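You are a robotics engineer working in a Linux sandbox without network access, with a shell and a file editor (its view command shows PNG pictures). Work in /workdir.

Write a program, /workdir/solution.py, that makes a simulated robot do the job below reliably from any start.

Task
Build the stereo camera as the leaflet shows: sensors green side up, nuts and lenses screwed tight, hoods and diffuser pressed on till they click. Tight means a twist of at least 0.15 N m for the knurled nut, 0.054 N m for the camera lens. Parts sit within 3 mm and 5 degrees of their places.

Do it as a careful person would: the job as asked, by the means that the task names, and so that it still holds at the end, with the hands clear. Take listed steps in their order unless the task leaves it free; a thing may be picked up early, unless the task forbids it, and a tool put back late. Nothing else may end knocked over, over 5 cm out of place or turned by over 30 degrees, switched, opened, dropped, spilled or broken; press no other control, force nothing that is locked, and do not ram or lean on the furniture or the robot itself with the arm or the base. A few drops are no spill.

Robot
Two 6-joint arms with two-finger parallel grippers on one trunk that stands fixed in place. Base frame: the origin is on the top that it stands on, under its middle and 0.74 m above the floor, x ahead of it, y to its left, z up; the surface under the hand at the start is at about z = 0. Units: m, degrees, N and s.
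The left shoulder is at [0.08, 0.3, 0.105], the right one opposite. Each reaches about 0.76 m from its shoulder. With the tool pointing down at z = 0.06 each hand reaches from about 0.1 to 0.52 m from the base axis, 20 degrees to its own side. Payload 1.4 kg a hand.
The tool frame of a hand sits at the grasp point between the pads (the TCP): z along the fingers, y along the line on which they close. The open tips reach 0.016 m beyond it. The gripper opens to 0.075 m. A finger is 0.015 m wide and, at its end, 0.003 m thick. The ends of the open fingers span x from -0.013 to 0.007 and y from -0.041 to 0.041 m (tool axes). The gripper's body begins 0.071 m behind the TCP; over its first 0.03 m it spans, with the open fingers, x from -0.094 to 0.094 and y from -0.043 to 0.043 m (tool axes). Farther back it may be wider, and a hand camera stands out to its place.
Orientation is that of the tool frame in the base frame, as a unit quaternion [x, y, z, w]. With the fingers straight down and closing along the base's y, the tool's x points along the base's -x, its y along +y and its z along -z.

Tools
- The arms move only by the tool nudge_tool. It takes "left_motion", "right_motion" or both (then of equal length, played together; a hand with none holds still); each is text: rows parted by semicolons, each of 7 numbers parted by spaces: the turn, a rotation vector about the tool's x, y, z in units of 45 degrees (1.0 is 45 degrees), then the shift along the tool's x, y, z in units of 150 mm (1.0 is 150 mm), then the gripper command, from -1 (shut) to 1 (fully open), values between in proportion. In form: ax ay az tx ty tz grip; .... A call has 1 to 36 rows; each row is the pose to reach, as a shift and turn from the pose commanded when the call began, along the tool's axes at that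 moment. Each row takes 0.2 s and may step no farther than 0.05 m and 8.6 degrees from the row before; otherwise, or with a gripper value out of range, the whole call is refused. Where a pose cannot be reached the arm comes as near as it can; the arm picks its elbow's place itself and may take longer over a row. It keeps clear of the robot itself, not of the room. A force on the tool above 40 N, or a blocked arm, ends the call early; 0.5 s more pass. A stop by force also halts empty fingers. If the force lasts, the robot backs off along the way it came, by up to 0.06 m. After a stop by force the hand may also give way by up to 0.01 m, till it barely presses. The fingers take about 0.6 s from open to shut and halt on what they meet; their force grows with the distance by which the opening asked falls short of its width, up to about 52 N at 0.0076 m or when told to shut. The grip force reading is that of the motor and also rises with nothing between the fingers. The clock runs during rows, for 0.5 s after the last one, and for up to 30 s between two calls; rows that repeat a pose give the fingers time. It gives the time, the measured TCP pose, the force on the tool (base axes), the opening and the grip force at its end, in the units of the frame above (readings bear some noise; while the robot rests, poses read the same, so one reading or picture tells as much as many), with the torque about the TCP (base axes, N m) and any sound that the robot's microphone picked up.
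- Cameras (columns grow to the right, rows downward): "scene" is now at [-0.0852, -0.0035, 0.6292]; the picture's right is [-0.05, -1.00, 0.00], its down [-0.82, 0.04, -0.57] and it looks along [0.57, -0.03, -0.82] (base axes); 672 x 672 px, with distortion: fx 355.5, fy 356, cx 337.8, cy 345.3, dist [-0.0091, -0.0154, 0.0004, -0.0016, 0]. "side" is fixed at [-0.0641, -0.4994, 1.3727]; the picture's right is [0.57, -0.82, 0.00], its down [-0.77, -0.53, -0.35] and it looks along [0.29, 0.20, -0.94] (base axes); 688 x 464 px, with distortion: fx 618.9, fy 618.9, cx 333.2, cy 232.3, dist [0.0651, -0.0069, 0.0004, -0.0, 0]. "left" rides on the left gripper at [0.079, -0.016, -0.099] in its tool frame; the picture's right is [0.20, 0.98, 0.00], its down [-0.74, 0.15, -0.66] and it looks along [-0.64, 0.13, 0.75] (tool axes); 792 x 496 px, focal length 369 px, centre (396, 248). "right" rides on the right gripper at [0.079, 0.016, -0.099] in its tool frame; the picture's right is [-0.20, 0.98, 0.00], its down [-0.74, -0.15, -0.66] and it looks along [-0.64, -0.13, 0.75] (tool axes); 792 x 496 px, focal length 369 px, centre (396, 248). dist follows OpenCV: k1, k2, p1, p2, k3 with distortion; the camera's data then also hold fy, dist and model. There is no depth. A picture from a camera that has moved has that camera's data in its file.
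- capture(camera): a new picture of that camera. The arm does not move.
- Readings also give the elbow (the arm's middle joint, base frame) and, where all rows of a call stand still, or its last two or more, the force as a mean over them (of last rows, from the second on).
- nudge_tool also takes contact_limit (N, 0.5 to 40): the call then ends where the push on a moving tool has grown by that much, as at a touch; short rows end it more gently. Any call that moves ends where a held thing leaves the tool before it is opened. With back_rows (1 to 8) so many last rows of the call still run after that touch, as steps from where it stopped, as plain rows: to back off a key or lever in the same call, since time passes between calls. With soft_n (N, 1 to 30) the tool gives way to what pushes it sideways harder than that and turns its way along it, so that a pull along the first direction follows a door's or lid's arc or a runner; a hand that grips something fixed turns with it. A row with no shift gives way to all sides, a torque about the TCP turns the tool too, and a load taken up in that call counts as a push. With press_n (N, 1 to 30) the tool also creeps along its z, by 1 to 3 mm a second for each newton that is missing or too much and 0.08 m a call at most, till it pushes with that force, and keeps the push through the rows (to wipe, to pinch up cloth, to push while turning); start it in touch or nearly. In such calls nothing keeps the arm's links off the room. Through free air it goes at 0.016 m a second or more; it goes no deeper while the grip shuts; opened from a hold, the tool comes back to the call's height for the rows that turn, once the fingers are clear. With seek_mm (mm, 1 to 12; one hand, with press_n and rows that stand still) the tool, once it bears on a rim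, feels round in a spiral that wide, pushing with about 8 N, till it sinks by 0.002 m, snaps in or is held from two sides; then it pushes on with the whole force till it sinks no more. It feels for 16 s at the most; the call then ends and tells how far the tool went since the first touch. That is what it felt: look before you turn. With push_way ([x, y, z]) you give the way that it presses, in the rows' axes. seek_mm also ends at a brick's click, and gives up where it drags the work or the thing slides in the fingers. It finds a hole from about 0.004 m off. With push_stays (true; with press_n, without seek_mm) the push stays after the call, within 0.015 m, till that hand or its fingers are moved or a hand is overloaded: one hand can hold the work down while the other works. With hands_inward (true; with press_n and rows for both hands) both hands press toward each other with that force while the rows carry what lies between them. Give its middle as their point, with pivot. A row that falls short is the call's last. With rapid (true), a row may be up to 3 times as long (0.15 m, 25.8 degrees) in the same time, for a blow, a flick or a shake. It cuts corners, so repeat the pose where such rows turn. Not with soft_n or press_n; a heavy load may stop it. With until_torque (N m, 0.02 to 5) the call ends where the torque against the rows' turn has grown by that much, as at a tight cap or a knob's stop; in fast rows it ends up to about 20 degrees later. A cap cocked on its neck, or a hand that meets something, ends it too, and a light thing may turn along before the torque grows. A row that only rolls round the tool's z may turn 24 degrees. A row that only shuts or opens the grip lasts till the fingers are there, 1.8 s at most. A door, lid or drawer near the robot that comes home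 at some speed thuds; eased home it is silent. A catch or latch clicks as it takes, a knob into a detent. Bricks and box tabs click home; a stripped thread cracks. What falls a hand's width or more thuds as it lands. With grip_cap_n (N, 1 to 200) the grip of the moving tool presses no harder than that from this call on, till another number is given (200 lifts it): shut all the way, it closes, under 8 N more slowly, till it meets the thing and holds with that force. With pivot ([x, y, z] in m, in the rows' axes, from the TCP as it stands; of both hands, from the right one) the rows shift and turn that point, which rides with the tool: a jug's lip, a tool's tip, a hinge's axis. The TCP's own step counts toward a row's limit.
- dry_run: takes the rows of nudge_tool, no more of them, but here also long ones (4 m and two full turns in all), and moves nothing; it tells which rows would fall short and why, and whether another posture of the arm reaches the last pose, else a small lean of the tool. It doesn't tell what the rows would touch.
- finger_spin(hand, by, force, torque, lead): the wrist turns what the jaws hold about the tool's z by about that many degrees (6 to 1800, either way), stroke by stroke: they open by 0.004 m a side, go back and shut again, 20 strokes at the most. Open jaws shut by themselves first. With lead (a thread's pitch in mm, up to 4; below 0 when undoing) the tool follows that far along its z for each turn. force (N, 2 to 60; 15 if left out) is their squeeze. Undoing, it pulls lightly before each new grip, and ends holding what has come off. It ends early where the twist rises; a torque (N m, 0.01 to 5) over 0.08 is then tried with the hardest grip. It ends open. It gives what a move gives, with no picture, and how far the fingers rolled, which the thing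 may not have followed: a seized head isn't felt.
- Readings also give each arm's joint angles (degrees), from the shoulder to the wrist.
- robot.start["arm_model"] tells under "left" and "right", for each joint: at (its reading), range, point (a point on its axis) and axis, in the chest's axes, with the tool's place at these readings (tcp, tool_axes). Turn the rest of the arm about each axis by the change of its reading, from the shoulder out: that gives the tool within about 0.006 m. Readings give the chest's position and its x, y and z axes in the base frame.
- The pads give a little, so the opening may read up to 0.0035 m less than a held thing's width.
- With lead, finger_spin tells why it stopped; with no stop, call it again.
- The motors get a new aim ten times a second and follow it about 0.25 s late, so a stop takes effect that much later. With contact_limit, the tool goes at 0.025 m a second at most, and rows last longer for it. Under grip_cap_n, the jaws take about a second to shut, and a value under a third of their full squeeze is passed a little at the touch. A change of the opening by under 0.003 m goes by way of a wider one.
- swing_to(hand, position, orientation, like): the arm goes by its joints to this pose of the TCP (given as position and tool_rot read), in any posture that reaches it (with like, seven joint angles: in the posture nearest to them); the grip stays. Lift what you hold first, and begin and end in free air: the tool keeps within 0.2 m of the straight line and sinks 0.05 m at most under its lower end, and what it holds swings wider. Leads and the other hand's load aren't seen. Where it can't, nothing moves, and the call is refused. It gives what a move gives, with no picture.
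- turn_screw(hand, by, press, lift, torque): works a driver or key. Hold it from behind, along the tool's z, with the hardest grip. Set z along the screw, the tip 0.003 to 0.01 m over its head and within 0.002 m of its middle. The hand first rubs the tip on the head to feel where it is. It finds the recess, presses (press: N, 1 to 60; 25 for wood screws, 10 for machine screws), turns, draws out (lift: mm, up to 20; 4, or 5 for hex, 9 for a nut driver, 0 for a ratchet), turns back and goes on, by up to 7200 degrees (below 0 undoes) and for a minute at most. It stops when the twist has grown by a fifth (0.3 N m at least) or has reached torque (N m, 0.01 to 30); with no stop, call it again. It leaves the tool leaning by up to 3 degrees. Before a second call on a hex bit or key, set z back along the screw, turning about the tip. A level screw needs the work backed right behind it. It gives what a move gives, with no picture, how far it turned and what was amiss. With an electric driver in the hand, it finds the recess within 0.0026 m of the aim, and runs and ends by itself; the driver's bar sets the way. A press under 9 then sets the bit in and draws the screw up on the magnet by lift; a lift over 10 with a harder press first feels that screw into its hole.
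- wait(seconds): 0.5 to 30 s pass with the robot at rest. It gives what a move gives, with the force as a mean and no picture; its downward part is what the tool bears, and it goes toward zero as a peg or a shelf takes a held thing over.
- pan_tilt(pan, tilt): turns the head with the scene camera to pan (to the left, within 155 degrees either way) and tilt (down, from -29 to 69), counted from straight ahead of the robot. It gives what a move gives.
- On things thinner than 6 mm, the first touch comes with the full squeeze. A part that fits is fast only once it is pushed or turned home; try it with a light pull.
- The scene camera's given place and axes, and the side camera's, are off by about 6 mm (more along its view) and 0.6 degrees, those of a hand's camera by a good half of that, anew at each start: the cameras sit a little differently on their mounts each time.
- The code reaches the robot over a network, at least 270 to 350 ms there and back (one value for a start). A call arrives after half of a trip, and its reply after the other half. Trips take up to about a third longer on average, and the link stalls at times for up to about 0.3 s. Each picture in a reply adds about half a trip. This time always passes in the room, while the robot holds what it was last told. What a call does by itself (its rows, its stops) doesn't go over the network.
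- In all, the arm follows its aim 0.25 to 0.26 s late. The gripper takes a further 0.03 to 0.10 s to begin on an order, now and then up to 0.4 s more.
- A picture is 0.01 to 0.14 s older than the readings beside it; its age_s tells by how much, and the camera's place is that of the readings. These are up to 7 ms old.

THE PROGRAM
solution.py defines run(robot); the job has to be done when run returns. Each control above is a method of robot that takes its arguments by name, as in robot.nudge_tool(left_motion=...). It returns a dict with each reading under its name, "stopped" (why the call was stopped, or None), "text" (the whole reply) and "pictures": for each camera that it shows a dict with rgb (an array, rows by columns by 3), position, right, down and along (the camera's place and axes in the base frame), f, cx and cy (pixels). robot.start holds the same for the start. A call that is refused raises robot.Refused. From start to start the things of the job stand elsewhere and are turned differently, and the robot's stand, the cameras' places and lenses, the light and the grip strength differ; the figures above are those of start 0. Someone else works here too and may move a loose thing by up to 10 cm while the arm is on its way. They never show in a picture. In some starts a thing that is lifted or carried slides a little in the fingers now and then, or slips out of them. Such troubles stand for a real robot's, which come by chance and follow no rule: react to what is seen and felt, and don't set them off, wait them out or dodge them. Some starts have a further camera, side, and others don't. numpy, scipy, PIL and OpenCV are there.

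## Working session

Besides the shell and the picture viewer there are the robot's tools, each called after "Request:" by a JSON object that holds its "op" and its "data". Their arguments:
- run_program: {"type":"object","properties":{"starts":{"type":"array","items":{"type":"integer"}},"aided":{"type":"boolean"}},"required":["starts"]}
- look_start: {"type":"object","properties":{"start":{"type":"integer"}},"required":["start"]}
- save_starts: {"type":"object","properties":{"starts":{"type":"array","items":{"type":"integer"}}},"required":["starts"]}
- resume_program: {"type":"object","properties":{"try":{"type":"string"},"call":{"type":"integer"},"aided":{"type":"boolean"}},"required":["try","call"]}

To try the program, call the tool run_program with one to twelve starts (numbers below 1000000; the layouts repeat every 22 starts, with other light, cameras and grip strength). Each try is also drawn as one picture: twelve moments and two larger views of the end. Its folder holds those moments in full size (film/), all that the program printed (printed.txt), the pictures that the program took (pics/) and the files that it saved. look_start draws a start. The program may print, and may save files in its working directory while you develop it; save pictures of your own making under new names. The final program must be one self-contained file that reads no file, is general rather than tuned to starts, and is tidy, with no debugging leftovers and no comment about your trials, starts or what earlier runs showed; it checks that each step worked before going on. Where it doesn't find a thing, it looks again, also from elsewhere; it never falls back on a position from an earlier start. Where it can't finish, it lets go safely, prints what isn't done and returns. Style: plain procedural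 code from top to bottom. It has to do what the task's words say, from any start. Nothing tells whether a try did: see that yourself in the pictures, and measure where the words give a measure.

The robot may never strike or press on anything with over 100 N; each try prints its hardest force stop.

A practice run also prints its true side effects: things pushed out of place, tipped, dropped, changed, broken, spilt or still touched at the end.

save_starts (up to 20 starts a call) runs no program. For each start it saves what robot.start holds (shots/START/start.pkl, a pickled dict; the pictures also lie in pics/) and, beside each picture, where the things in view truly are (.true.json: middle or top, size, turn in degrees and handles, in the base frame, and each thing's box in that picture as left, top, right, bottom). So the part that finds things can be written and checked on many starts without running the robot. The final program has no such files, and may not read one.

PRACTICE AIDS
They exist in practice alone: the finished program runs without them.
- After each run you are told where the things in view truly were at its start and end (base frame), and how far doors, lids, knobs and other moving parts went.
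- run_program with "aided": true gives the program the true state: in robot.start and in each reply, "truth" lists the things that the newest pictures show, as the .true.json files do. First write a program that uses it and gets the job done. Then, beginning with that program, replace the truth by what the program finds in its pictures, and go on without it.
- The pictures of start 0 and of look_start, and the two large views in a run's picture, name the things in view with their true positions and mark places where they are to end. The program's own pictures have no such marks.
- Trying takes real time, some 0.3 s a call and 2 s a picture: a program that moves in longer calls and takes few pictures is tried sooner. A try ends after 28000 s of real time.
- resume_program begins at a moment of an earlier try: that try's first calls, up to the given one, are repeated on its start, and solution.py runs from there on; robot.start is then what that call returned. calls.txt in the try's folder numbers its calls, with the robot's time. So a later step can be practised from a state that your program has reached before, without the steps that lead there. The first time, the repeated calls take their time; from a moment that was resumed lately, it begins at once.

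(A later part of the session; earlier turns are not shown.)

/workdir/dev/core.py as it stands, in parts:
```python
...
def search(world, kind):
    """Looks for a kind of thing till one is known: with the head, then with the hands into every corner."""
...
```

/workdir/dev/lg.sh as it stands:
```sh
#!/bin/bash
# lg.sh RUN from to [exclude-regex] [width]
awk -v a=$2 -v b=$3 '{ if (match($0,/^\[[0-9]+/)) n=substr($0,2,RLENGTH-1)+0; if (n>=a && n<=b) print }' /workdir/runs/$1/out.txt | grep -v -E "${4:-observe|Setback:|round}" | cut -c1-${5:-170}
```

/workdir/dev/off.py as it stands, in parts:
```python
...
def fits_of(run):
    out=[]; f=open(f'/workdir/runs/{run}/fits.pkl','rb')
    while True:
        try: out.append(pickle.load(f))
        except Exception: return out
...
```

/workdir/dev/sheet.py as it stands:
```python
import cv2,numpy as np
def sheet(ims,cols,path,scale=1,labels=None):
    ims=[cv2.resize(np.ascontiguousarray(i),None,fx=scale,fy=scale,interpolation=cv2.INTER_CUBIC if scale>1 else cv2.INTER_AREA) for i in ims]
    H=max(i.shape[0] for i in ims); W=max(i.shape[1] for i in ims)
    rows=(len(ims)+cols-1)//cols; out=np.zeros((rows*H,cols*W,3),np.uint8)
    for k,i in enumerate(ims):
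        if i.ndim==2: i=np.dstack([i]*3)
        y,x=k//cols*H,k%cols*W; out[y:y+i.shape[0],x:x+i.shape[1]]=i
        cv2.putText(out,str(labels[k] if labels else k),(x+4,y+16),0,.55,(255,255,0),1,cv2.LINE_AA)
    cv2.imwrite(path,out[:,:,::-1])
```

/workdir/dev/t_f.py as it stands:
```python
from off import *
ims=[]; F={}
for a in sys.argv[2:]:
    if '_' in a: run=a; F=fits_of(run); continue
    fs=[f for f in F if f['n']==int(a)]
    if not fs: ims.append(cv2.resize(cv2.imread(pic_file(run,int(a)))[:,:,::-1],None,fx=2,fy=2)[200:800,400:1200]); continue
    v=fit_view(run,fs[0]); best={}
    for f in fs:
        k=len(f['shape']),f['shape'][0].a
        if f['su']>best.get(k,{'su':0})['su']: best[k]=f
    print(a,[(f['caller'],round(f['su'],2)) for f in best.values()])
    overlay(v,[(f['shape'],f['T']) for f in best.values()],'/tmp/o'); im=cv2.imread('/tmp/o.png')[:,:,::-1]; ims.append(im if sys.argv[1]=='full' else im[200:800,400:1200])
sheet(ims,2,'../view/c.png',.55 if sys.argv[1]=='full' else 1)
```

View /workdir/view/c.png

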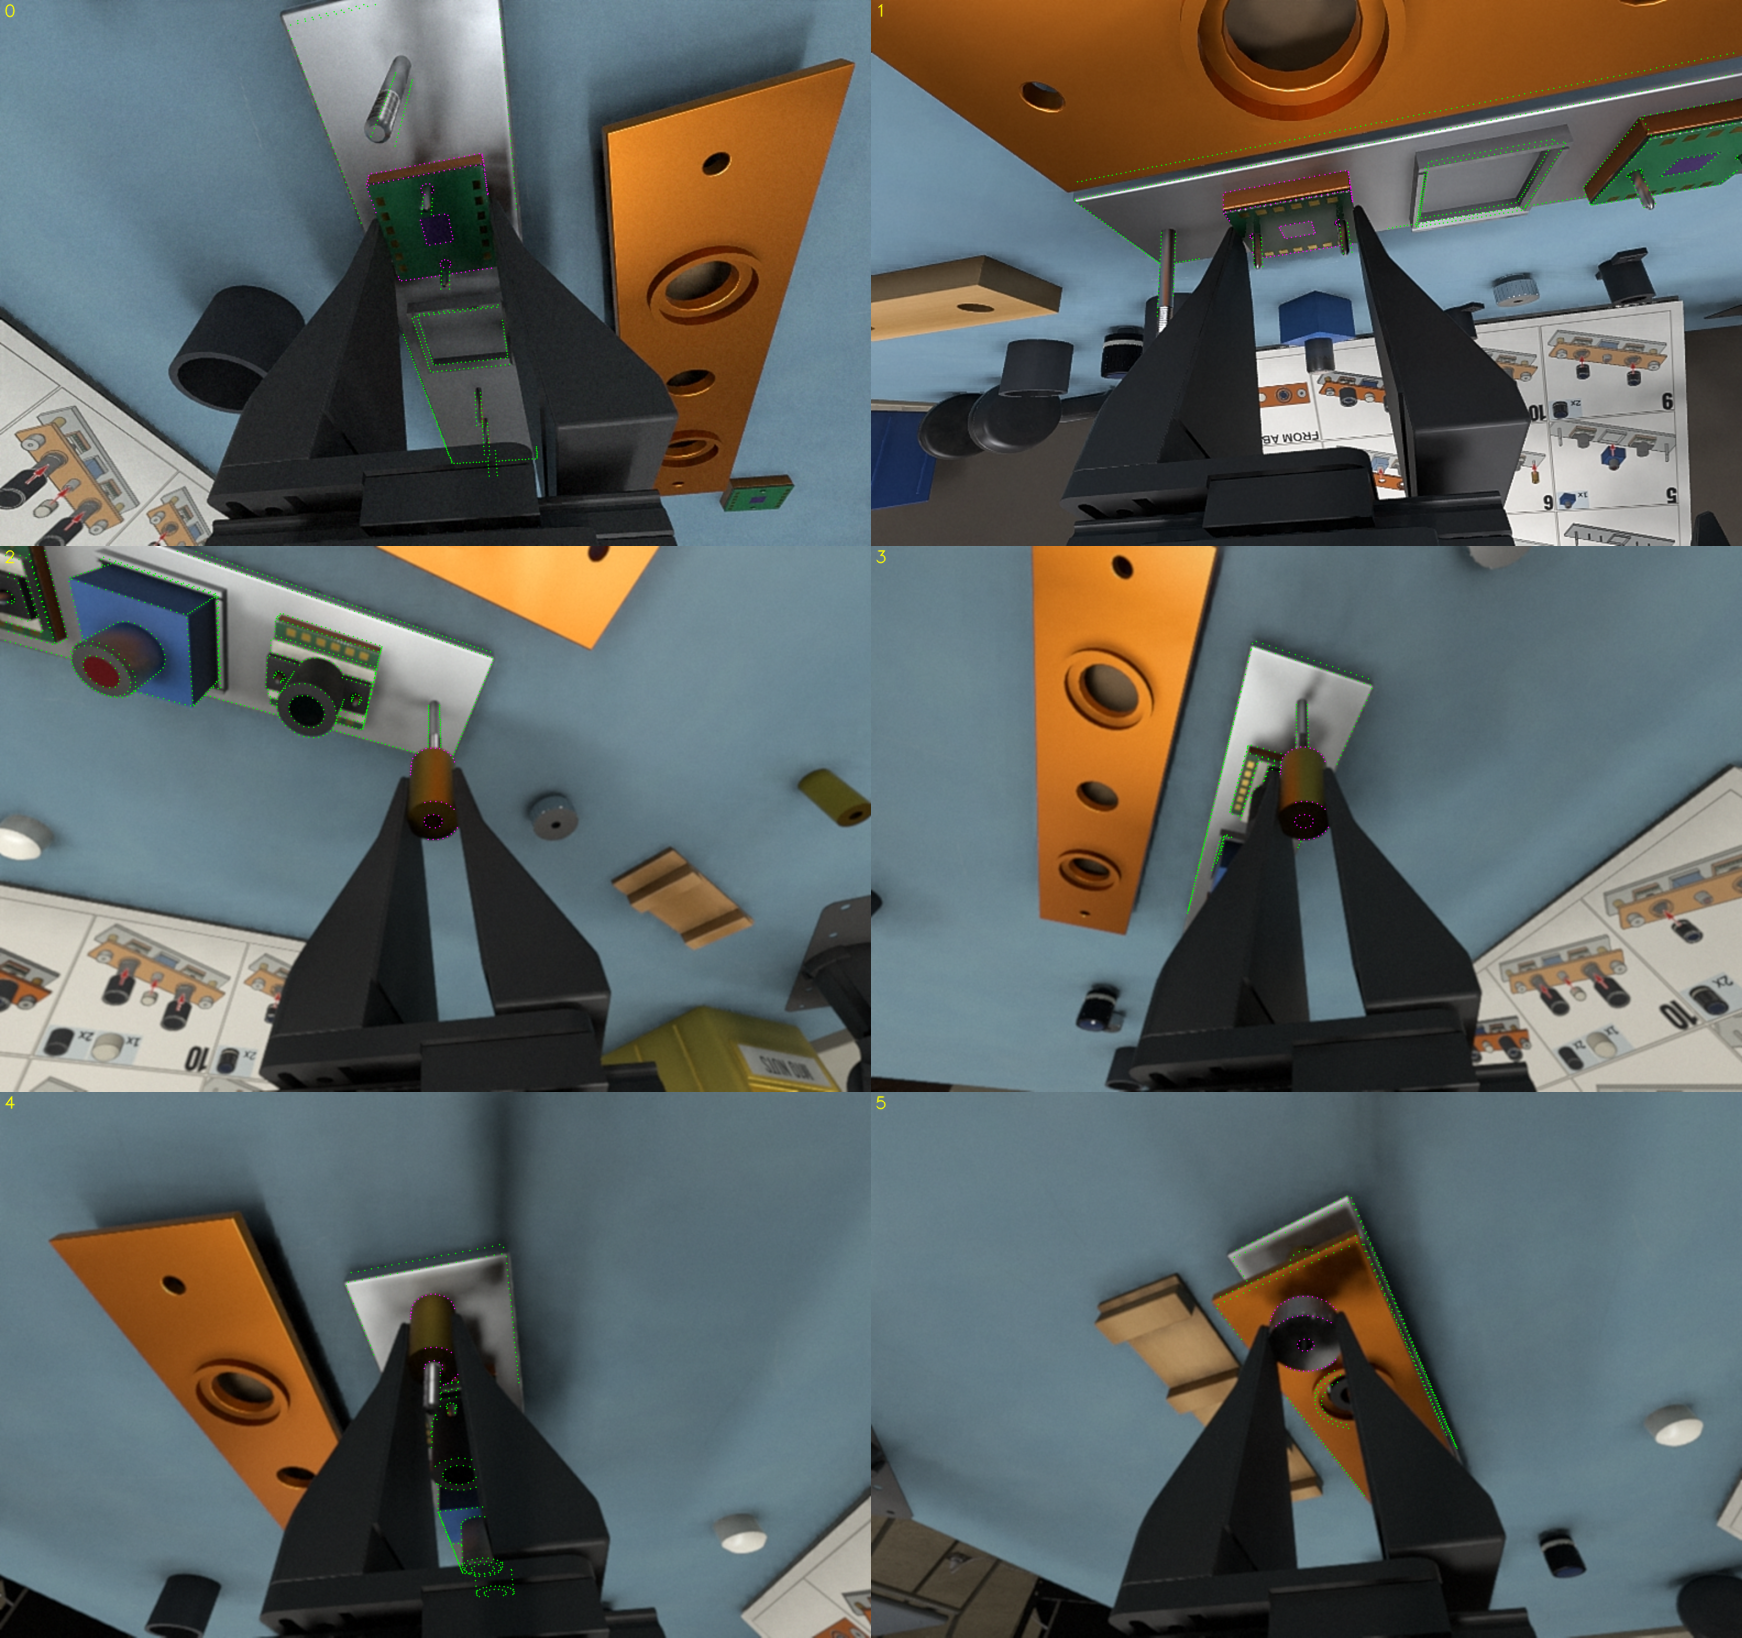

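```bash
cd /workdir/dev; cat > t_stat.py <<'E'
import re,sys,glob,collections
ev=collections.defaultdict(list)
for f in sorted(glob.glob('/workdir/runs/'+sys.argv[1]+'*/out.txt')):
    s=f.split('start')[1].split('/')[0]; kind=None; cur=None
    for l in open(f):
        m=re.search(r'===== (.*?) -?\d',l)
        if m: kind=m.group(1)
        m=re.search(r'(lined|lower \S+|felt|touch) \((\S+) (\S+) (\S+) .*F\(\S+ \S+ (\S+)\)',l)
        if m:
            if m.group(1)=='lined': cur=[s+':']; ev[kind].append(cur)
            elif cur: cur.append(('s' if m.group(1)=='felt' else 't' if m.group(1)=='touch' else '')+f"{float(m.group(4)):.1f}"+('!' if float(m.group(5))>3 else ''))
        m=re.search(r'held (\S+) .* along (\S+) across (\S+)',l)
        if m and cur: cur.append(f"{m.group(1)[0]}{m.group(2)}/{m.group(3)}")
for k,v in ev.items(): print(k,' | '.join(' '.join(c) for c in v)); print()
E
python t_stat.py 025
```

```text
sensor board 0: 14.1 -2.4! T1.3/1.2 | 1: 14.8 0.9! T-0.5/0.2 | 10: 14.6 0.5! T-0.5/0.4 | 10: 14.1 0.5! T-1.1/0.5 | 11: 15.4 -0.3! T0.1/0.3 | 13: 14.8 0.0! T-0.8/0.4 | 13: 13.7 0.2! T-1.2/0.2 | 2: 14.2 0.3! T-0.0/0.4 | 2: 13.6 -0.3! T0.3/0.3 | 4: 20.0! s0.4 0.0! T0.6/0.5 | 4: 14.7 -0.2! T0.5/0.6 | 5: 14.3 0.3! T0.2/0.7 | 5: 12.4 0.3! T0.2/0.3 | 6: 20.3! s1.2 0.8! T-1.6/0.5 | 6: 12.7 -1.8 T1.1/0.2 | 7: 21.0! s3.1 1.8! | 7: 20.2! s2.5 1.1! | 7: 20.6! s2.8 1.2! T-1.3/0.5 | 7: 14.2 0.4! T-0.5/0.2 | 8: 14.0 0.4! T-0.7/0.5 | 8: 18.6! s-1.1 -1.2! | 8: 12.8 -0.2 | 8: 18.4! s-1.1 -1.3 | 8: 18.9! s-0.8 -0.9! | 8: 18.2 s-1.1 -1.3! | 9: 18.1! s18.6 | 9: 18.4! s19.4 | 9: 19.3! s19.7 | 9: 18.5! s19.2 | 9: 18.4! s-0.9 -1.6 T0.5/0.8

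light filter 10: 6.7 1.0! T-1.5/0.1 | 10: 7.1 -0.4! T-0.0/0.6 | 13: 6.7 -0.3! T-0.9/0.4 | 13: 8.6 -0.6 T0.3/0.3 | 2: 6.8 2.0! T-1.2/0.6 | 2: 12.5! s1.0 0.1! T-1.2/0.1 | 4: 6.8 0.0! T0.3/0.3 | 4: 8.3 -0.3 T-1.0/0.5 | 6: 8.2 1.1! T-0.5/0.6 | 7: 7.4 0.9! T-1.2/0.3 | 7: 7.6 1.1! T-1.7/0.4

lens holder 10: 3.1 -1.2! T1.5/0.6 | 10: 2.8 -0.0! T-0.0/0.4 | 13: 2.9 0.1! T-0.7/0.1 | 13: 9.6! s1.6 1.0! T-1.5/0.9 | 2: 2.7 -0.9! T1.0/0.3 | 2: 4.3 -0.7! T1.3/0.4 | 4: 3.9 -1.4 T1.8/0.4 | 4: 8.5! s0.6 0.2 T0.8/0.7 | 7: 3.3 -0.1! T0.5/0.4 | 7: 9.0! s9.9 | 7: 1.2 0.7! T-0.3/0.3

projector 10: -0.1 -0.3! T0.5/1.2 | 13: 0.9! 0.7! T-0.4/0.7 | 2: 0.2 -0.0! T0.3/1.3 | 4: 1.4 1.3! T0.4/0.8 | 7: 0.5! 0.2! T-0.9/0.3

spacer 10: 40.8 -0.7! T0.1/0.6 | 10: 38.5 -0.8 T-0.6/0.3 | 13: 47.9! s31.3 2.1! T-2.0/0.9 | 13: 39.5 28.4! s0.6 T-0.8/0.7 | 2: 44.3! s44.6 | 2: 41.4 -1.4! T1.1/0.6 | 2: 42.6 0.1 T-0.3/0.4 | 4: 44.2! s44.6 | 4: 44.6! s44.7 | 4: 44.9! s45.1 | 4: 41.7 26.4! s-1.6 F0.9/2.3 | 4: 41.6 -0.5! | 4: 40.8 -0.4! | 4: 39.1 -2.2! T1.1/0.7 | 4: 38.1 -1.3 T0.1/1.1 | 7: 39.9 0.1! T-0.2/0.4 | 7: 39.1 -0.7! T-0.6/0.4

front plate 10: 7.9 -0.2! T-0.9/0.7 | 13: 9.3 0.2! T-1.4/0.4 | 2: 9.5 -0.6! T-1.7/0.5 | 4: 8.8 4.9! s0.8 T-2.6/0.5 | 7: 10.1 3.5! s4.3 | 7: 9.0 -0.4! T-0.4/0.4

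nut 10: 5.8 5.5! T0.7/0.8 | 10: 12.0! s12.4 | 10: 6.0 5.9! T-0.5/0.9 | 13: 11.6! s11.9 | 13: 6.9 4.4! T0.6/0.5 | 13: 12.1! s4.6 5.2 T-0.1/1.3 | 2: 7.1 4.9! T0.3/1.5 | 2: 5.7 5.2! T0.9/1.4 | 4: 7.5 5.6! F-0.7/2.6 | 7: 7.2 5.3! T0.8/0.2 | 7: 11.8! s12.2 | 7: 6.9 5.0! T0.0/0.7

lens 10: 4.8! 4.6! F-5.1/3.5 | 10: 4.9! s5.5 | 10: 3.1 2.9! T0.0/0.3 | 10: 2.3! 2.1! T0.5/0.3 | 13: 5.9! s6.3 | 13: 5.6! s6.0 | 13: 3.4! 3.2! T-2.4/0.6 | 13: 6.6! s6.9 | 13: 6.6! s6.9 | 13: 6.6! s6.6 | 13: 6.5! s6.8 | 13: 6.5! s6.6 | 13: 6.0! s6.3 | 13: 6.2! s6.8 | 13: 6.4! s6.8 | 13: 6.6! s6.8 | 13: 6.3! s6.7 | 13: 6.0! s6.4 | 13: 6.0! s6.7 | 13: 6.5! s6.8 | 13: 6.0! s6.7 | 13: 6.3! s6.6 | 13: 6.6! s7.0 | 13: 6.6! s7.0 | 13: 5.8! s6.0 | 13: 6.0! s6.4 | 13: 6.6! s6.9 | 13: 6.1! s6.4 | 13: 5.6! s6.2 | 13: 6.4! s6.4 | 13: 6.3! s6.9 | 2: 5.5! s6.1 | 2: 2.7 2.5! T0.3/0.6 | 2: 2.4 2.4! T0.1/0.9 | 7: 5.3! s5.8 | 7: 2.8 2.6! T-0.4/0.8 | 7: 3.1 2.9! T-0.2/0.7

hood 10: 22.6 0.7 0.8 | 10: 22.5 -0.2 -0.0 | 2: 25.0 -0.1 -0.3 | 7: 23.7 0.3 0.5 | 7: 22.1 0.4 0.5

diffuser 10: 2.7 -0.5! -0.1 | 7: 9.0! s9.7 | 7: 3.3 0.2 0.2
```

```bash
cd /workdir; dev/lg.sh 025_start13 700 770 "observe|Setback:|round|stroke|twist" 130 | head -60; cd dev; python t_f.py crop 025_start13 $(python -c "
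from off import *
print(*sorted({f['n'] for f in fits_of('025_start13') if 715<f['n']<770 and f['caller']=='find_work'})[:6])")
```

```text
[703 1284s]   seen z -0.29 su 0.91
[703 1284s] ===== lens 60 cpu110 21:01 197MB
[703 1284s]  plan left pitch 24 q6 38 w28 cost 2.6 True (470.5 -30.3 33.4) trust 0.82
[707 1289s]  plan left pitch 24 q6 38 w28 cost 2.2 True (470.7 -30.6 33.4) trust 0.82
[717 1303s]  picked open 25.8 su 0.79 (-1.8 -0.2 -0.6 0.0 0.3 0.1)
[721 1307s]   load (-0.6 -0.4 0.2 -0.8 0.4 0.0) su 0.79
[721 1307s]   work (1.4 -0.1 0.2 -0.1 -0.2 0.1) su 0.77
[723 1310s]   load (-0.2 -0.1 0.0 -0.1 0.3 -0.0) su 0.80
[723 1310s]   work (-0.7 0.3 -0.3 0.1 -0.2 0.0) su 0.77
[727 1316s]   lined (-0.5 1.6 7.9 0.1 0.1 0.2) F(-0.3 -0.2 -0.7) cmd (0.8 -1.4 0.9)
[728 1319s]   lower -0.7 (-0.4 0.9 6.6 -0.4 -0.5 0.1) F(-1.0 0.4 4.0)
[730 1337s]   felt (1.2 1.2 6.9 -1.4 -3.3 -0.4) F(-0.6 -0.1 1.6)
[734 1340s]   load (-0.3 -0.0 0.2 -0.0 0.2 0.0) su 0.82
[734 1340s]   work (0.8 -0.1 0.4 -0.1 -0.2 -0.0) su 0.79
[736 1342s]   load (-0.0 -0.0 0.0 -0.1 0.1 0.0) su 0.81
[736 1342s]   work (0.4 -0.4 -0.4 0.0 -0.1 0.2) su 0.76
[739 1347s]   lined (0.4 -0.3 9.5 -0.2 0.1 -0.1) F(0.8 0.2 -0.8) cmd (-0.5 0.2 -0.7)
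[740 1350s]   lower -0.7 (1.5 -0.7 6.6 -0.2 -0.3 -0.1) F(-0.1 -0.6 6.6)
[742 1368s]   felt (3.6 -0.6 6.9 -1.6 -2.6 -0.7) F(-0.3 -0.4 1.4)
[747 1372s]   load (-0.1 0.1 0.0 0.1 0.2 -0.0) su 0.81
[747 1372s]   work (-2.2 1.3 0.6 0.3 -0.1 -0.5) su 0.80
[749 1375s]   load (-0.1 -0.1 0.1 -0.1 0.1 0.0) su 0.81
[749 1375s]   work (-0.4 0.4 0.2 0.4 0.1 0.1) su 0.88
[752 1379s]   lined (0.3 0.1 8.2 -0.2 0.2 -0.1) F(0.0 1.2 0.0) cmd (-0.3 -0.3 0.6)
[753 1382s]   lower -0.7 (1.8 -0.7 6.6 -0.5 -0.4 -0.0) F(0.2 0.1 4.1)
[755 1400s]   felt (3.8 -1.2 6.6 -2.1 -1.6 -0.9) F(-2.1 1.0 0.8)
[760 1404s]   load (0.1 -0.1 -0.1 -0.2 -0.2 0.0) su 0.84
[760 1404s]   work (2.1 -0.8 0.8 0.3 0.1 -0.1) su 0.77
[762 1406s]   load (0.1 -0.1 -0.0 -0.2 0.0 -0.0) su 0.80
[762 1406s]   work (0.3 -1.1 -0.7 -0.3 -0.4 0.5) su 0.78
[766 1412s]   lined (-1.6 1.3 8.1 0.3 0.3 -0.1) F(-0.2 0.1 -0.9) cmd (1.6 -0.8 0.8)
[767 1415s]   lower -0.7 (0.5 -0.3 6.5 0.0 -0.2 -0.0) F(-1.0 -0.3 5.3)
[769 1433s]   felt (2.8 -0.5 6.8 -1.9 -2.4 -1.0) F(-0.2 -0.4 0.7)
[769 1433s] SETBACK the lens did not go in ['run', 'main', 'run', 'build_in', 'insert']
721 [('find_load', np.float64(0.79)), ('find_work', np.float64(0.77))]
723 [('find_load', np.float64(0.8)), ('find_work', np.float64(0.77))]
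734 [('find_load', np.float64(0.82)), ('find_work', np.float64(0.79))]
736 [('find_load', np.float64(0.81)), ('find_work', np.float64(0.76))]
747 [('find_load', np.float64(0.81)), ('find_work', np.float64(0.8))]
749 [('find_load', np.float64(0.81)), ('find_work', np.float64(0.88))]
```

View /workdir/view/c.png

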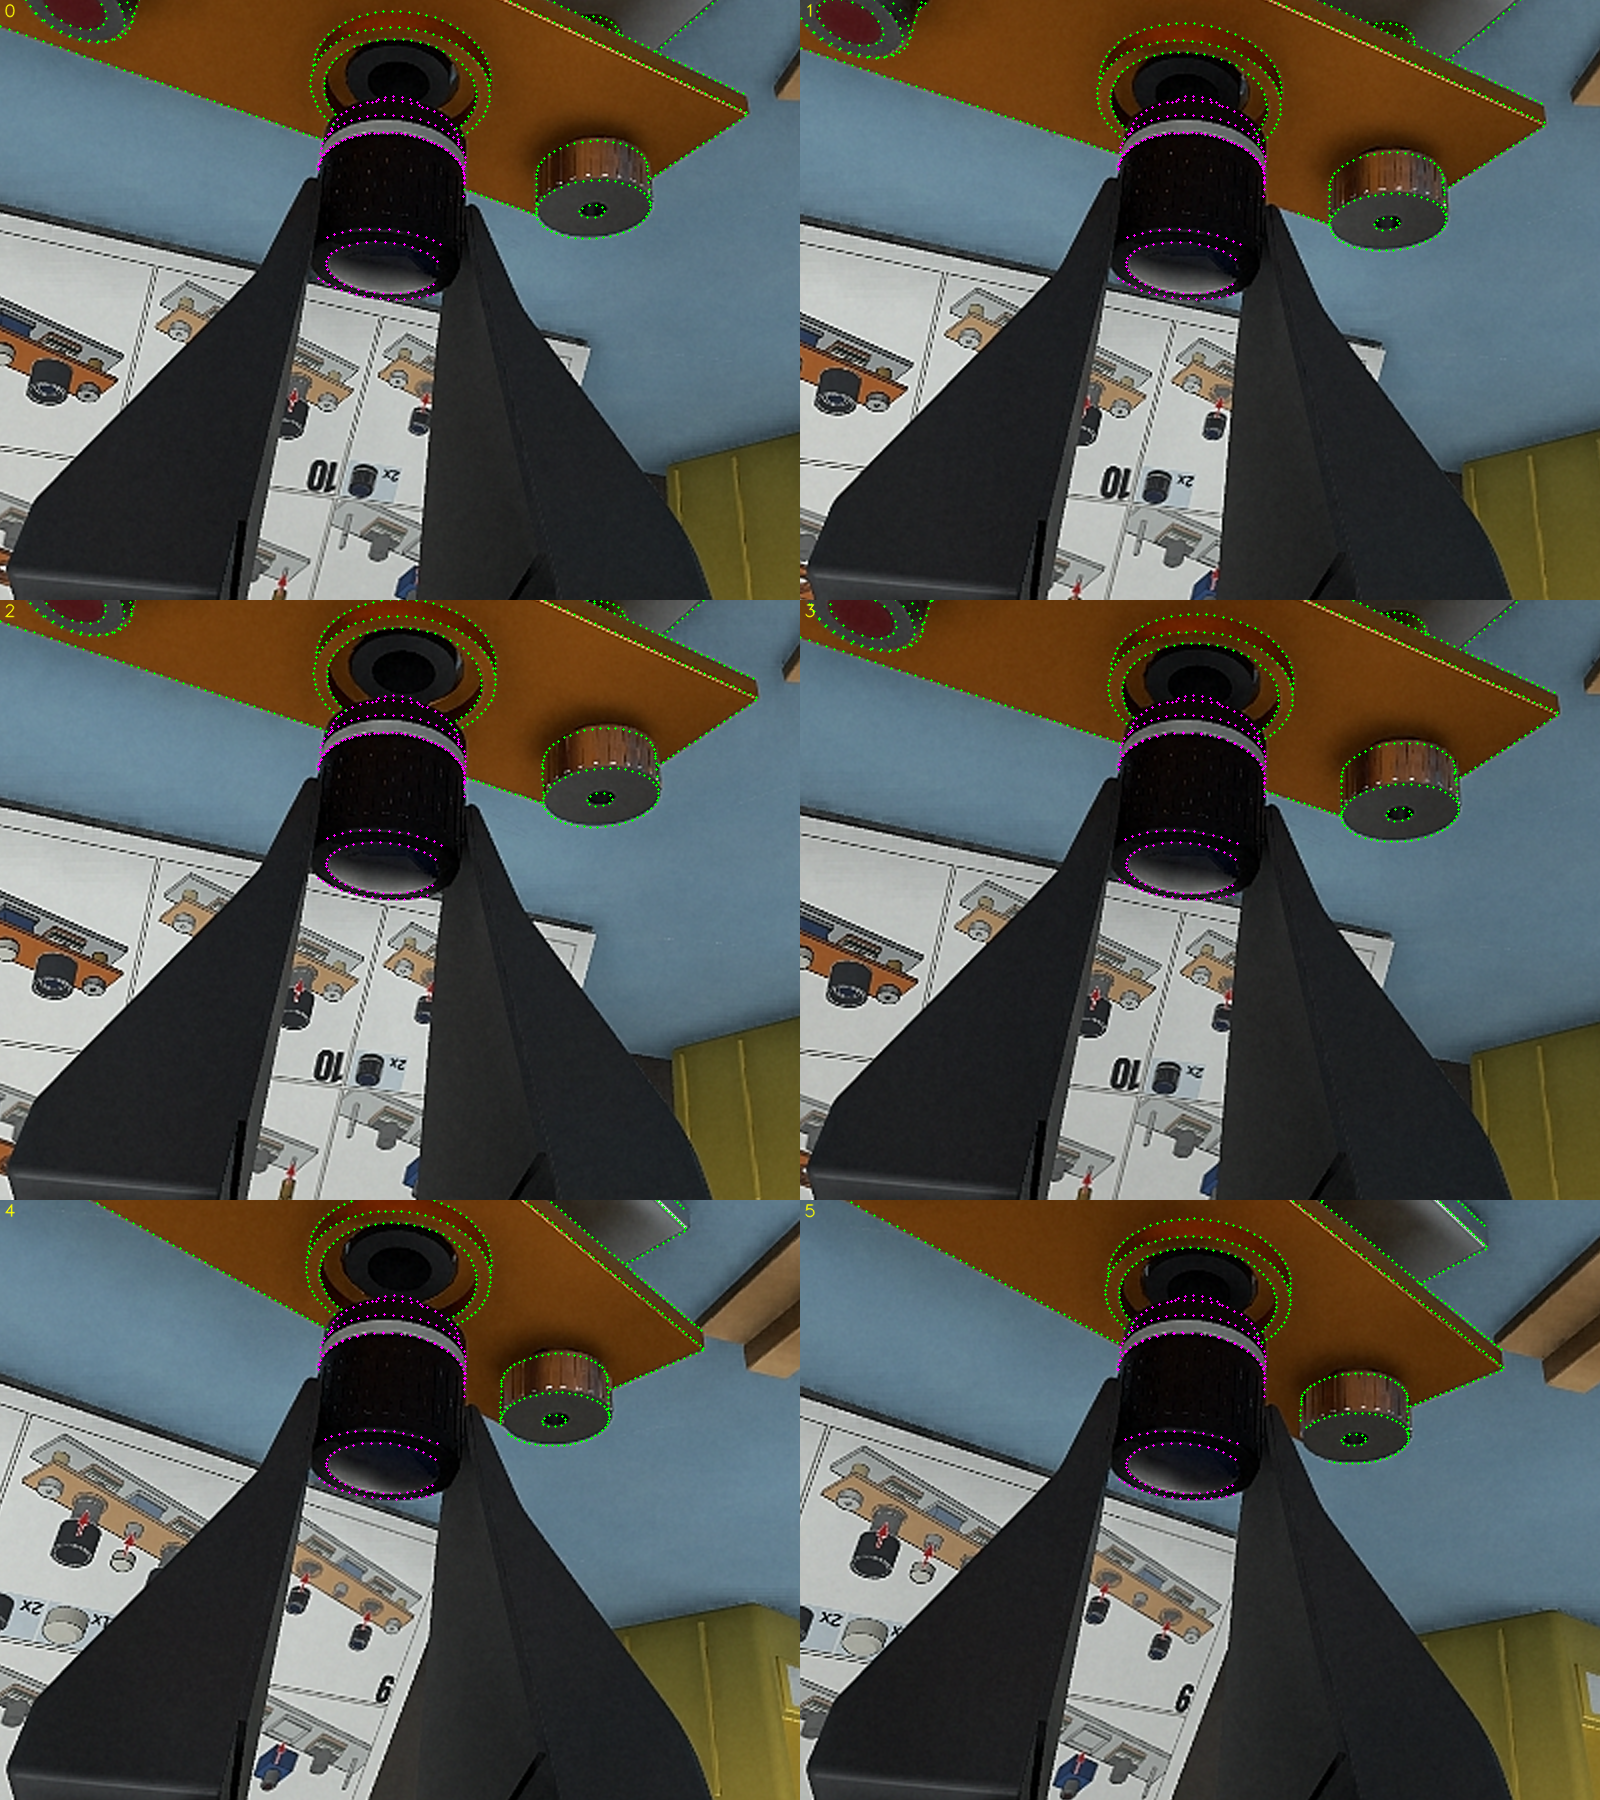

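```bash
cd /workdir/dev; python - <<'E'
import cv2,numpy as np
ims=[]
for n in range(22):
    im=cv2.imread(f'../shots/{n}/pics/000_scene.png'); im=cv2.resize(im,(330,330),interpolation=cv2.INTER_AREA); cv2.putText(im,str(n),(5,20),0,.7,(0,255,255),2); ims.append(im)
ims+=[ims[0]*0]*2
cv2.imwrite('../view/c.png',np.vstack([np.hstack(ims[i:i+6]) for i in range(0,24,6)]))
E
tail -22 ../runs/025_start2/out.txt | cut -c1-150 | grep -v "\^\^"; cat t_plan.py; cat t_body.py | head -40
```

```text
  File "/workdir/dev/core.py", line 1713, in insert
    seat = slide_in(world, arm, step, line_up(world, arm, step, place))
  File "/workdir/dev/wrap.py", line 14, in g
    r=f(*a,**k)
  File "/workdir/dev/core.py", line 1636, in line_up
    follow(world, arm, go_over(world, space, arm, first), step=8)
  File "/workdir/dev/core.py", line 1511, in go_over
    travel(world, space, arm, joints_at(arm, poses[-1]), opening)
  File "/workdir/dev/core.py", line 1144, in travel
    for way in routes(space, arm, goal, hand_points(arm, max(arm.opening, opening or 0), arm.load)):
  File "/workdir/dev/core.py", line 1131, in routes
    way = by_joints(arm.hand, [start, *stations, goal])
  File "/workdir/dev/core.py", line 1100, in by_joints
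    out += list(np.linspace(a, b, 2 + int(max(distance / 34, turned / (7 * DEG))))[1:])
ValueError: cannot convert float NaN to integer
[988 1860s] end cpu121
from off import *
import os,traceback
def world_of(n):
    f=f'/tmp/w{n}.pkl'; d=pickle.load(open(f'/workdir/shots/{n}/start.pkl','rb'))
    if os.path.exists(f): w=load(f,Ideal(d)); note(w,w.robot.r)
    else:
        w=new_world(Ideal(d)); v=look(w,w.head); w.leaflet=find_leaflet([cover(w,v)]); observe(w,v); map_room(w); save(w,f)
    for a in w.arms.values(): a.command=a.reading
    old=w.things; w.things=[]; w.to_do=[(s,p) for s in STEPS for p in s.places]
    for m in (n,n+22) if n+22<40 else (n,):
      for t in truths(m):
        if t['name'] in NAMES:
            k,T=tpose(t)
            if not any(length((h.spot.pose-T)[:2,3])<25 for h in w.things) and m==n: w.things.append(Record(kind=k,spot=Record(pose=T),trust=1,shot=None))
    for h in old:
        if not any(length((h.spot.pose-o.spot.pose)[:2,3])<35 for o in w.things): w.things.append(h)
    w.bare|=widened(np.uint8(~w.seen|(heights_of([(h.kind.shape,h.spot.pose) for h in old])>0)),12)>0
    return w
for n in map(int,sys.argv[1:]):
    w=world_of(n); t=time.time(); o=f'{n}: '
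    for a in w.arms.values(): tuck(w,a)
    while w.to_do:
        step,place=w.to_do[0]; o+=step.kind.name.split()[-1][:4]+' '
        try:
            for i in range(3):
                if not known(w,step.kind): raise Setback('unknown')
                p=plan_pick(w,step,place); a=p.arm; make_way(w,a)
                o+=f'{a.hand[0]}{np.arccos(-p.tool[2,2])/DEG:.0f}'
                poses=go_over(w,obstacles(w),a,way_in(step,p.tool)[-1],p.load.width+ROOM,-p.tool[:3,2]); follow(w,a,poses+[p.tool],opening=p.load.width); a.load=p.load; forget(w,[p.thing]); rise(w,obstacles(w),a,-p.tool[:3,2])
                sp=obstacles(w)
                if p.direct:
                    c,tu=best_seat(w,sp,a,step,place,a.load); H=way_home(step,known(w,w.work_kind)[0].spot.pose,place,tu,a.load.pose); follow(w,a,go_over(w,sp,a,H[1])+[H[0]]); let_go(w,a); break
                g=plan_drop(w,sp,a,step,p.seater); follow(w,a,go_over(w,sp,a,g@pose(z=-10),way=-g[:3,2])+[g]); T=tool_pose(a)@a.load.pose; w.things.append(Record(kind=step.kind,spot=Record(pose=T),trust=2,shot=None)); let_go(w,a); o+='>'
            if step.fix=='screw': s=plan_strokes(w,obstacles(w,idle=True),step,place); o+=f'[{s.arm.hand[0]}{np.arccos(-s.load.pose[2,2])/DEG:.0f}/{s.span/DEG:.0f}]'
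        except Setback as e:
            o+=f'!!{e}'.upper() if 'unknown' not in str(e) else '?'
            for a in w.arms.values(): a.load=None
        o+=' '; mark_built(w,step,place)
    print(o,f'{time.time()-t:.0f}s rows {w.robot.rows}')
from off import *
import re
out=pickle.load(open('../runs/021_start13/probe.pkl','rb')); w=start_world(13); a=w.arms['left']; pts=hand_points(a,75)
rows=[]; why={}
for qs,t in out:
    m=re.search(r'\(row (\d+): ([^;]*); short by ([\d.]+) m and ([\d.]+)',t)
    k=m.group(2) if m else 'none'; why[k]=why.get(k,0)+1
    if not m or 'body' not in k: continue
    i=int(m.group(1))-1; q=qs[i].copy(); 
    T=chain('left',q)[0]; r=length(T[:2,3]-arm_base('left')[:2])
    if i>6: q[0]+=min(4.2*DEG,float(m.group(3))*1000/r)
    T=chain('left',q)[0]; H=apply(T,pts); L=arm_balls('left',q)
    B=np.vstack([np.c_[H,np.zeros(len(H))],L[4:]])
    d=length(B[:,None,:3]-MAST[:,:3])-B[:,3:]-MAST[:,3]; j,m_=np.unravel_index(d.argmin(),d.shape)
    own=(length(H[:,None]-L[:6,:3])-L[:6,3]).min()
    rows.append((i,d.min(),own,m_,j-len(H),*B[j,:3],*(pts[j] if j<len(H) else (0,0,0)),r,q[0]/DEG))
print(why); R=np.array(rows); np.set_printoptions(precision=0)
print(np.percentile(R[R[:,0]>6][:,1],[0,10,25,50,75,90,100])); print(R[R[:,0]<=6])
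S=R[R[:,0]>6]; print(S[np.argsort(-S[:,1])][::6])
```

View /workdir/view/c.png

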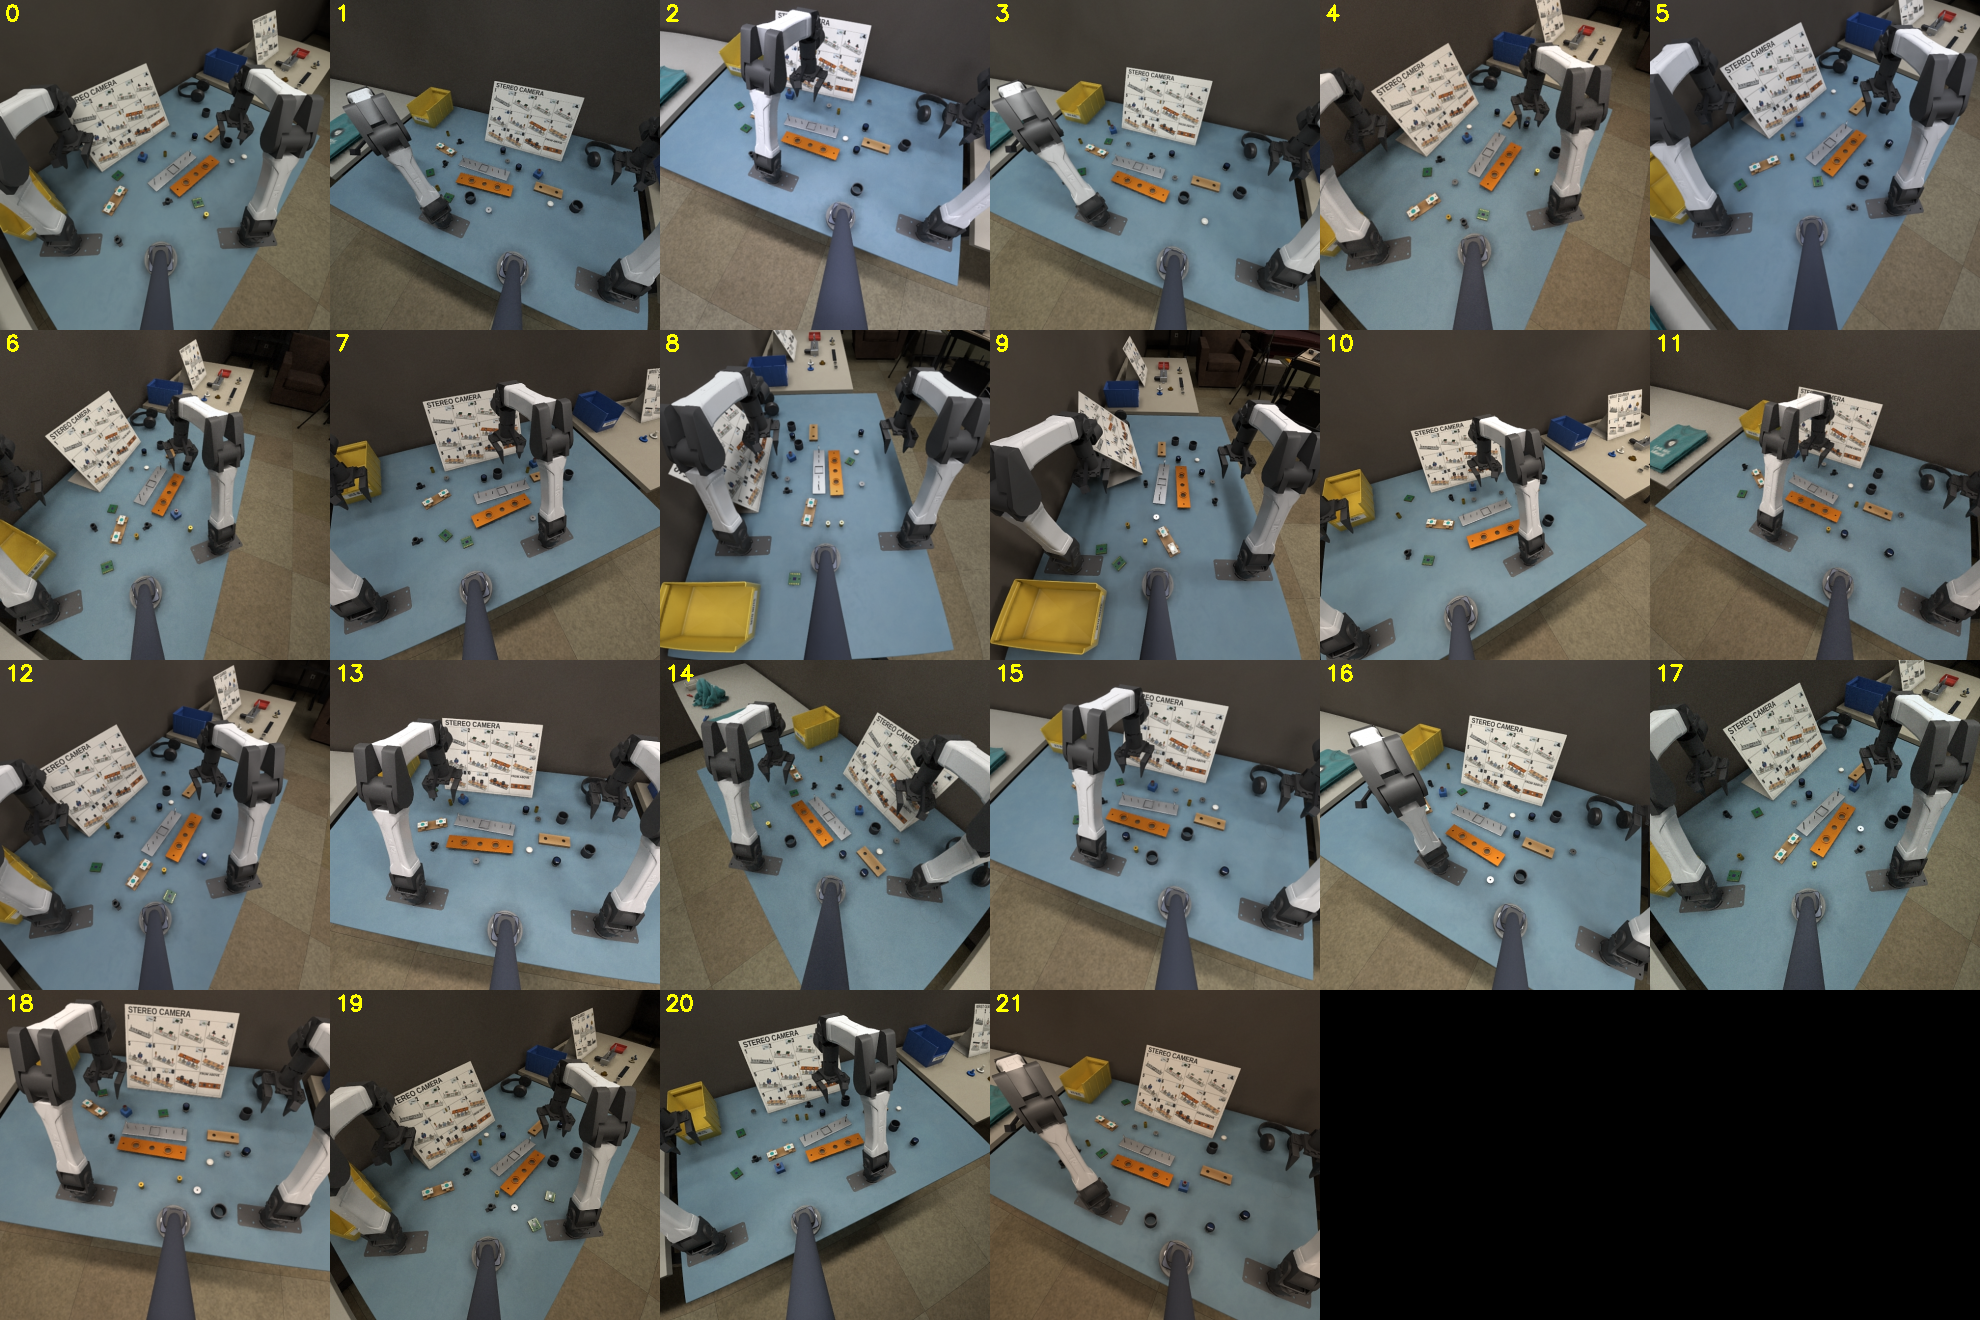

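```bash
cd /workdir; dev/lg.sh 025_start2 455 520 "observe|Setback:|round|load \(|work \(" 150; echo ...; dev/lg.sh 025_start2 925 990 "observe|Setback:|round|load \(|work \(|File|\^|~" 150; grep -h "seen z" runs/025_start*/out.txt | awk '{print $5, $7}' | sort -n | awk 'NR<4{print} {a[NR]=$0} END{print NR}' ; for s in 2 7 10 13 4; do awk '/=====/{k=$4 $5} /seen z/{ if (k!~/^nut|^lens[-0-9]/) printf "%s:%s/%s ", substr(k,1,6),$5,$7}' runs/025_start$s/out.txt; echo; done
```

```text
[463 838s]    !! nudge_tool stopped in row 1 (left hand): the held thing left the tool; the commanded pose is now the measured one {}
[464 839s] SETBACK the part left the fingers ['build_in', 'pick', 'rise', 'follow', 'play']
[474 856s] ===== nut 108 cpu81 20:44 191MB
[474 856s]  plan left pitch 35 q6 38 w24 cost 8.5 False (584.6 58.9 22.0) trust 0.59
[477 865s]  plan left pitch 35 q6 38 w24 cost 8.1 False (586.4 58.9 22.0) trust 0.85
[486 879s]  picked open 22.8 su 0.96 (-1.1 0.0 -3.2 0.4 0.7 -0.2)
[486 879s]  set down
[489 889s]    !! nudge_tool stopped in row 36 (left hand): the held thing left the tool; the commanded pose is now the measured one {}
[490 890s] SETBACK the part left the fingers ['build_in', 'set_down', 'go_over', 'travel', 'play']
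[499 902s] ===== nut 108 cpu84 20:45 191MB
[499 902s]  search nut
...
[927 1759s]  plan left pitch 0 q6 73 w42.8 cost 0.5 True (121.2 -23.3 29.5) trust 0.91
[939 1778s]    !! nudge_tool stopped in row 5 (left hand): the held thing left the tool; the commanded pose is now the measured one {}
[940 1780s] SETBACK the part left the fingers ['build_in', 'pick', 'rise', 'follow', 'play']
[949 1794s] ===== hood -60 cpu117 21:07 205MB
[949 1794s]  plan left pitch 0 q6 73 w42.8 cost 0.9 True (120.6 -24.3 29.5) trust 0.63
[952 1802s]  plan left pitch 0 q6 73 w42.8 cost 0.5 True (121.2 -24.3 29.5) trust 0.85
[961 1816s]  picked open 41.4 su 0.85 (0.0 0.1 -2.3 -0.0 0.0 0.1)
[970 1830s]   lined (-0.1 0.0 32.1 0.2 -0.1 -0.1) F(-0.3 0.0 -0.5) cmd (-0.2 0.1 -0.6)
[971 1833s]   lower 22.0 (0.1 0.4 25.0 0.2 -0.2 -0.1) F(-0.8 0.3 -0.4)
[972 1836s]    !! nudge_tool None {'heard': 'snap'}
[972 1836s]   lower -4.0 (0.9 -0.7 -0.1 0.1 -0.4 -0.2) F(1.4 -0.8 2.3)
[973 1837s]   lower -1.0 (0.2 -0.0 -0.3 0.0 -0.5 0.0) F(-0.8 -0.1 -1.5)
[976 1840s]   seen z -0.41 su 0.98
[976 1840s] ===== hood 60 cpu120 21:08 205MB
[976 1840s]  plan left pitch 24 q6 -5 w42.8 cost 3.4 True (387.5 -155.9 30.4) trust 0.87
[980 1847s]  plan left pitch 24 q6 -5 w42.8 cost 2.8 True (387.6 -156.0 30.4) trust 0.93
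[988 1860s]  picked open 41.2 su 0.96 (-0.8 -0.0 -3.8 -0.2 0.2 -0.1)
Traceback (most recent call last):
ValueError: cannot convert float NaN to integer
[988 1860s] end cpu121
-1.33 0.84
-1.01 0.99
-0.92 0.99
223
sensor:0.20/0.99 sensor:-0.35/0.99 lightf:0.91/0.93 lightf:0.49/0.98 lensho:-0.62/0.96 lensho:-0.18/0.97 projec:0.06/0.91 spacer:0.65/0.99 spacer:0.86/0.96 frontp:0.99/0.81 hood-6:-0.41/0.98 
sensor:0.97/0.96 sensor:1.01/0.97 lightf:0.74/0.99 lightf:0.20/0.99 lensho:-0.30/0.93 lensho:-0.18/0.95 projec:0.80/0.90 spacer:0.32/0.95 spacer:-0.67/0.99 frontp:0.56/0.88 hood-6:0.90/0.99 hood60:0.13/1.00 diffus:1.48/0.99 
sensor:-0.13/0.98 sensor:0.39/0.99 lightf:-0.17/0.89 lightf:0.32/0.87 lensho:-0.50/0.96 lensho:-0.48/0.94 projec:0.65/0.92 spacer:0.36/0.90 spacer:-0.30/0.96 frontp:0.59/0.87 hood-6:-0.09/0.99 diffus:1.65/0.99 
sensor:0.77/0.99 sensor:0.49/1.00 lightf:0.09/0.99 lightf:0.08/1.00 lensho:0.61/0.96 lensho:1.12/0.97 projec:1.05/0.83 spacer:0.59/0.99 spacer:1.23/0.97 frontp:0.43/0.90 
sensor:-0.12/0.96 sensor:-0.31/0.99 lightf:-0.13/0.99 lightf:0.44/0.92 lensho:-1.33/0.84 lensho:-0.01/0.88 projec:0.59/0.84 spacer:0.03/0.94 spacer:0.41/0.97 frontp:0.15/0.86 
```

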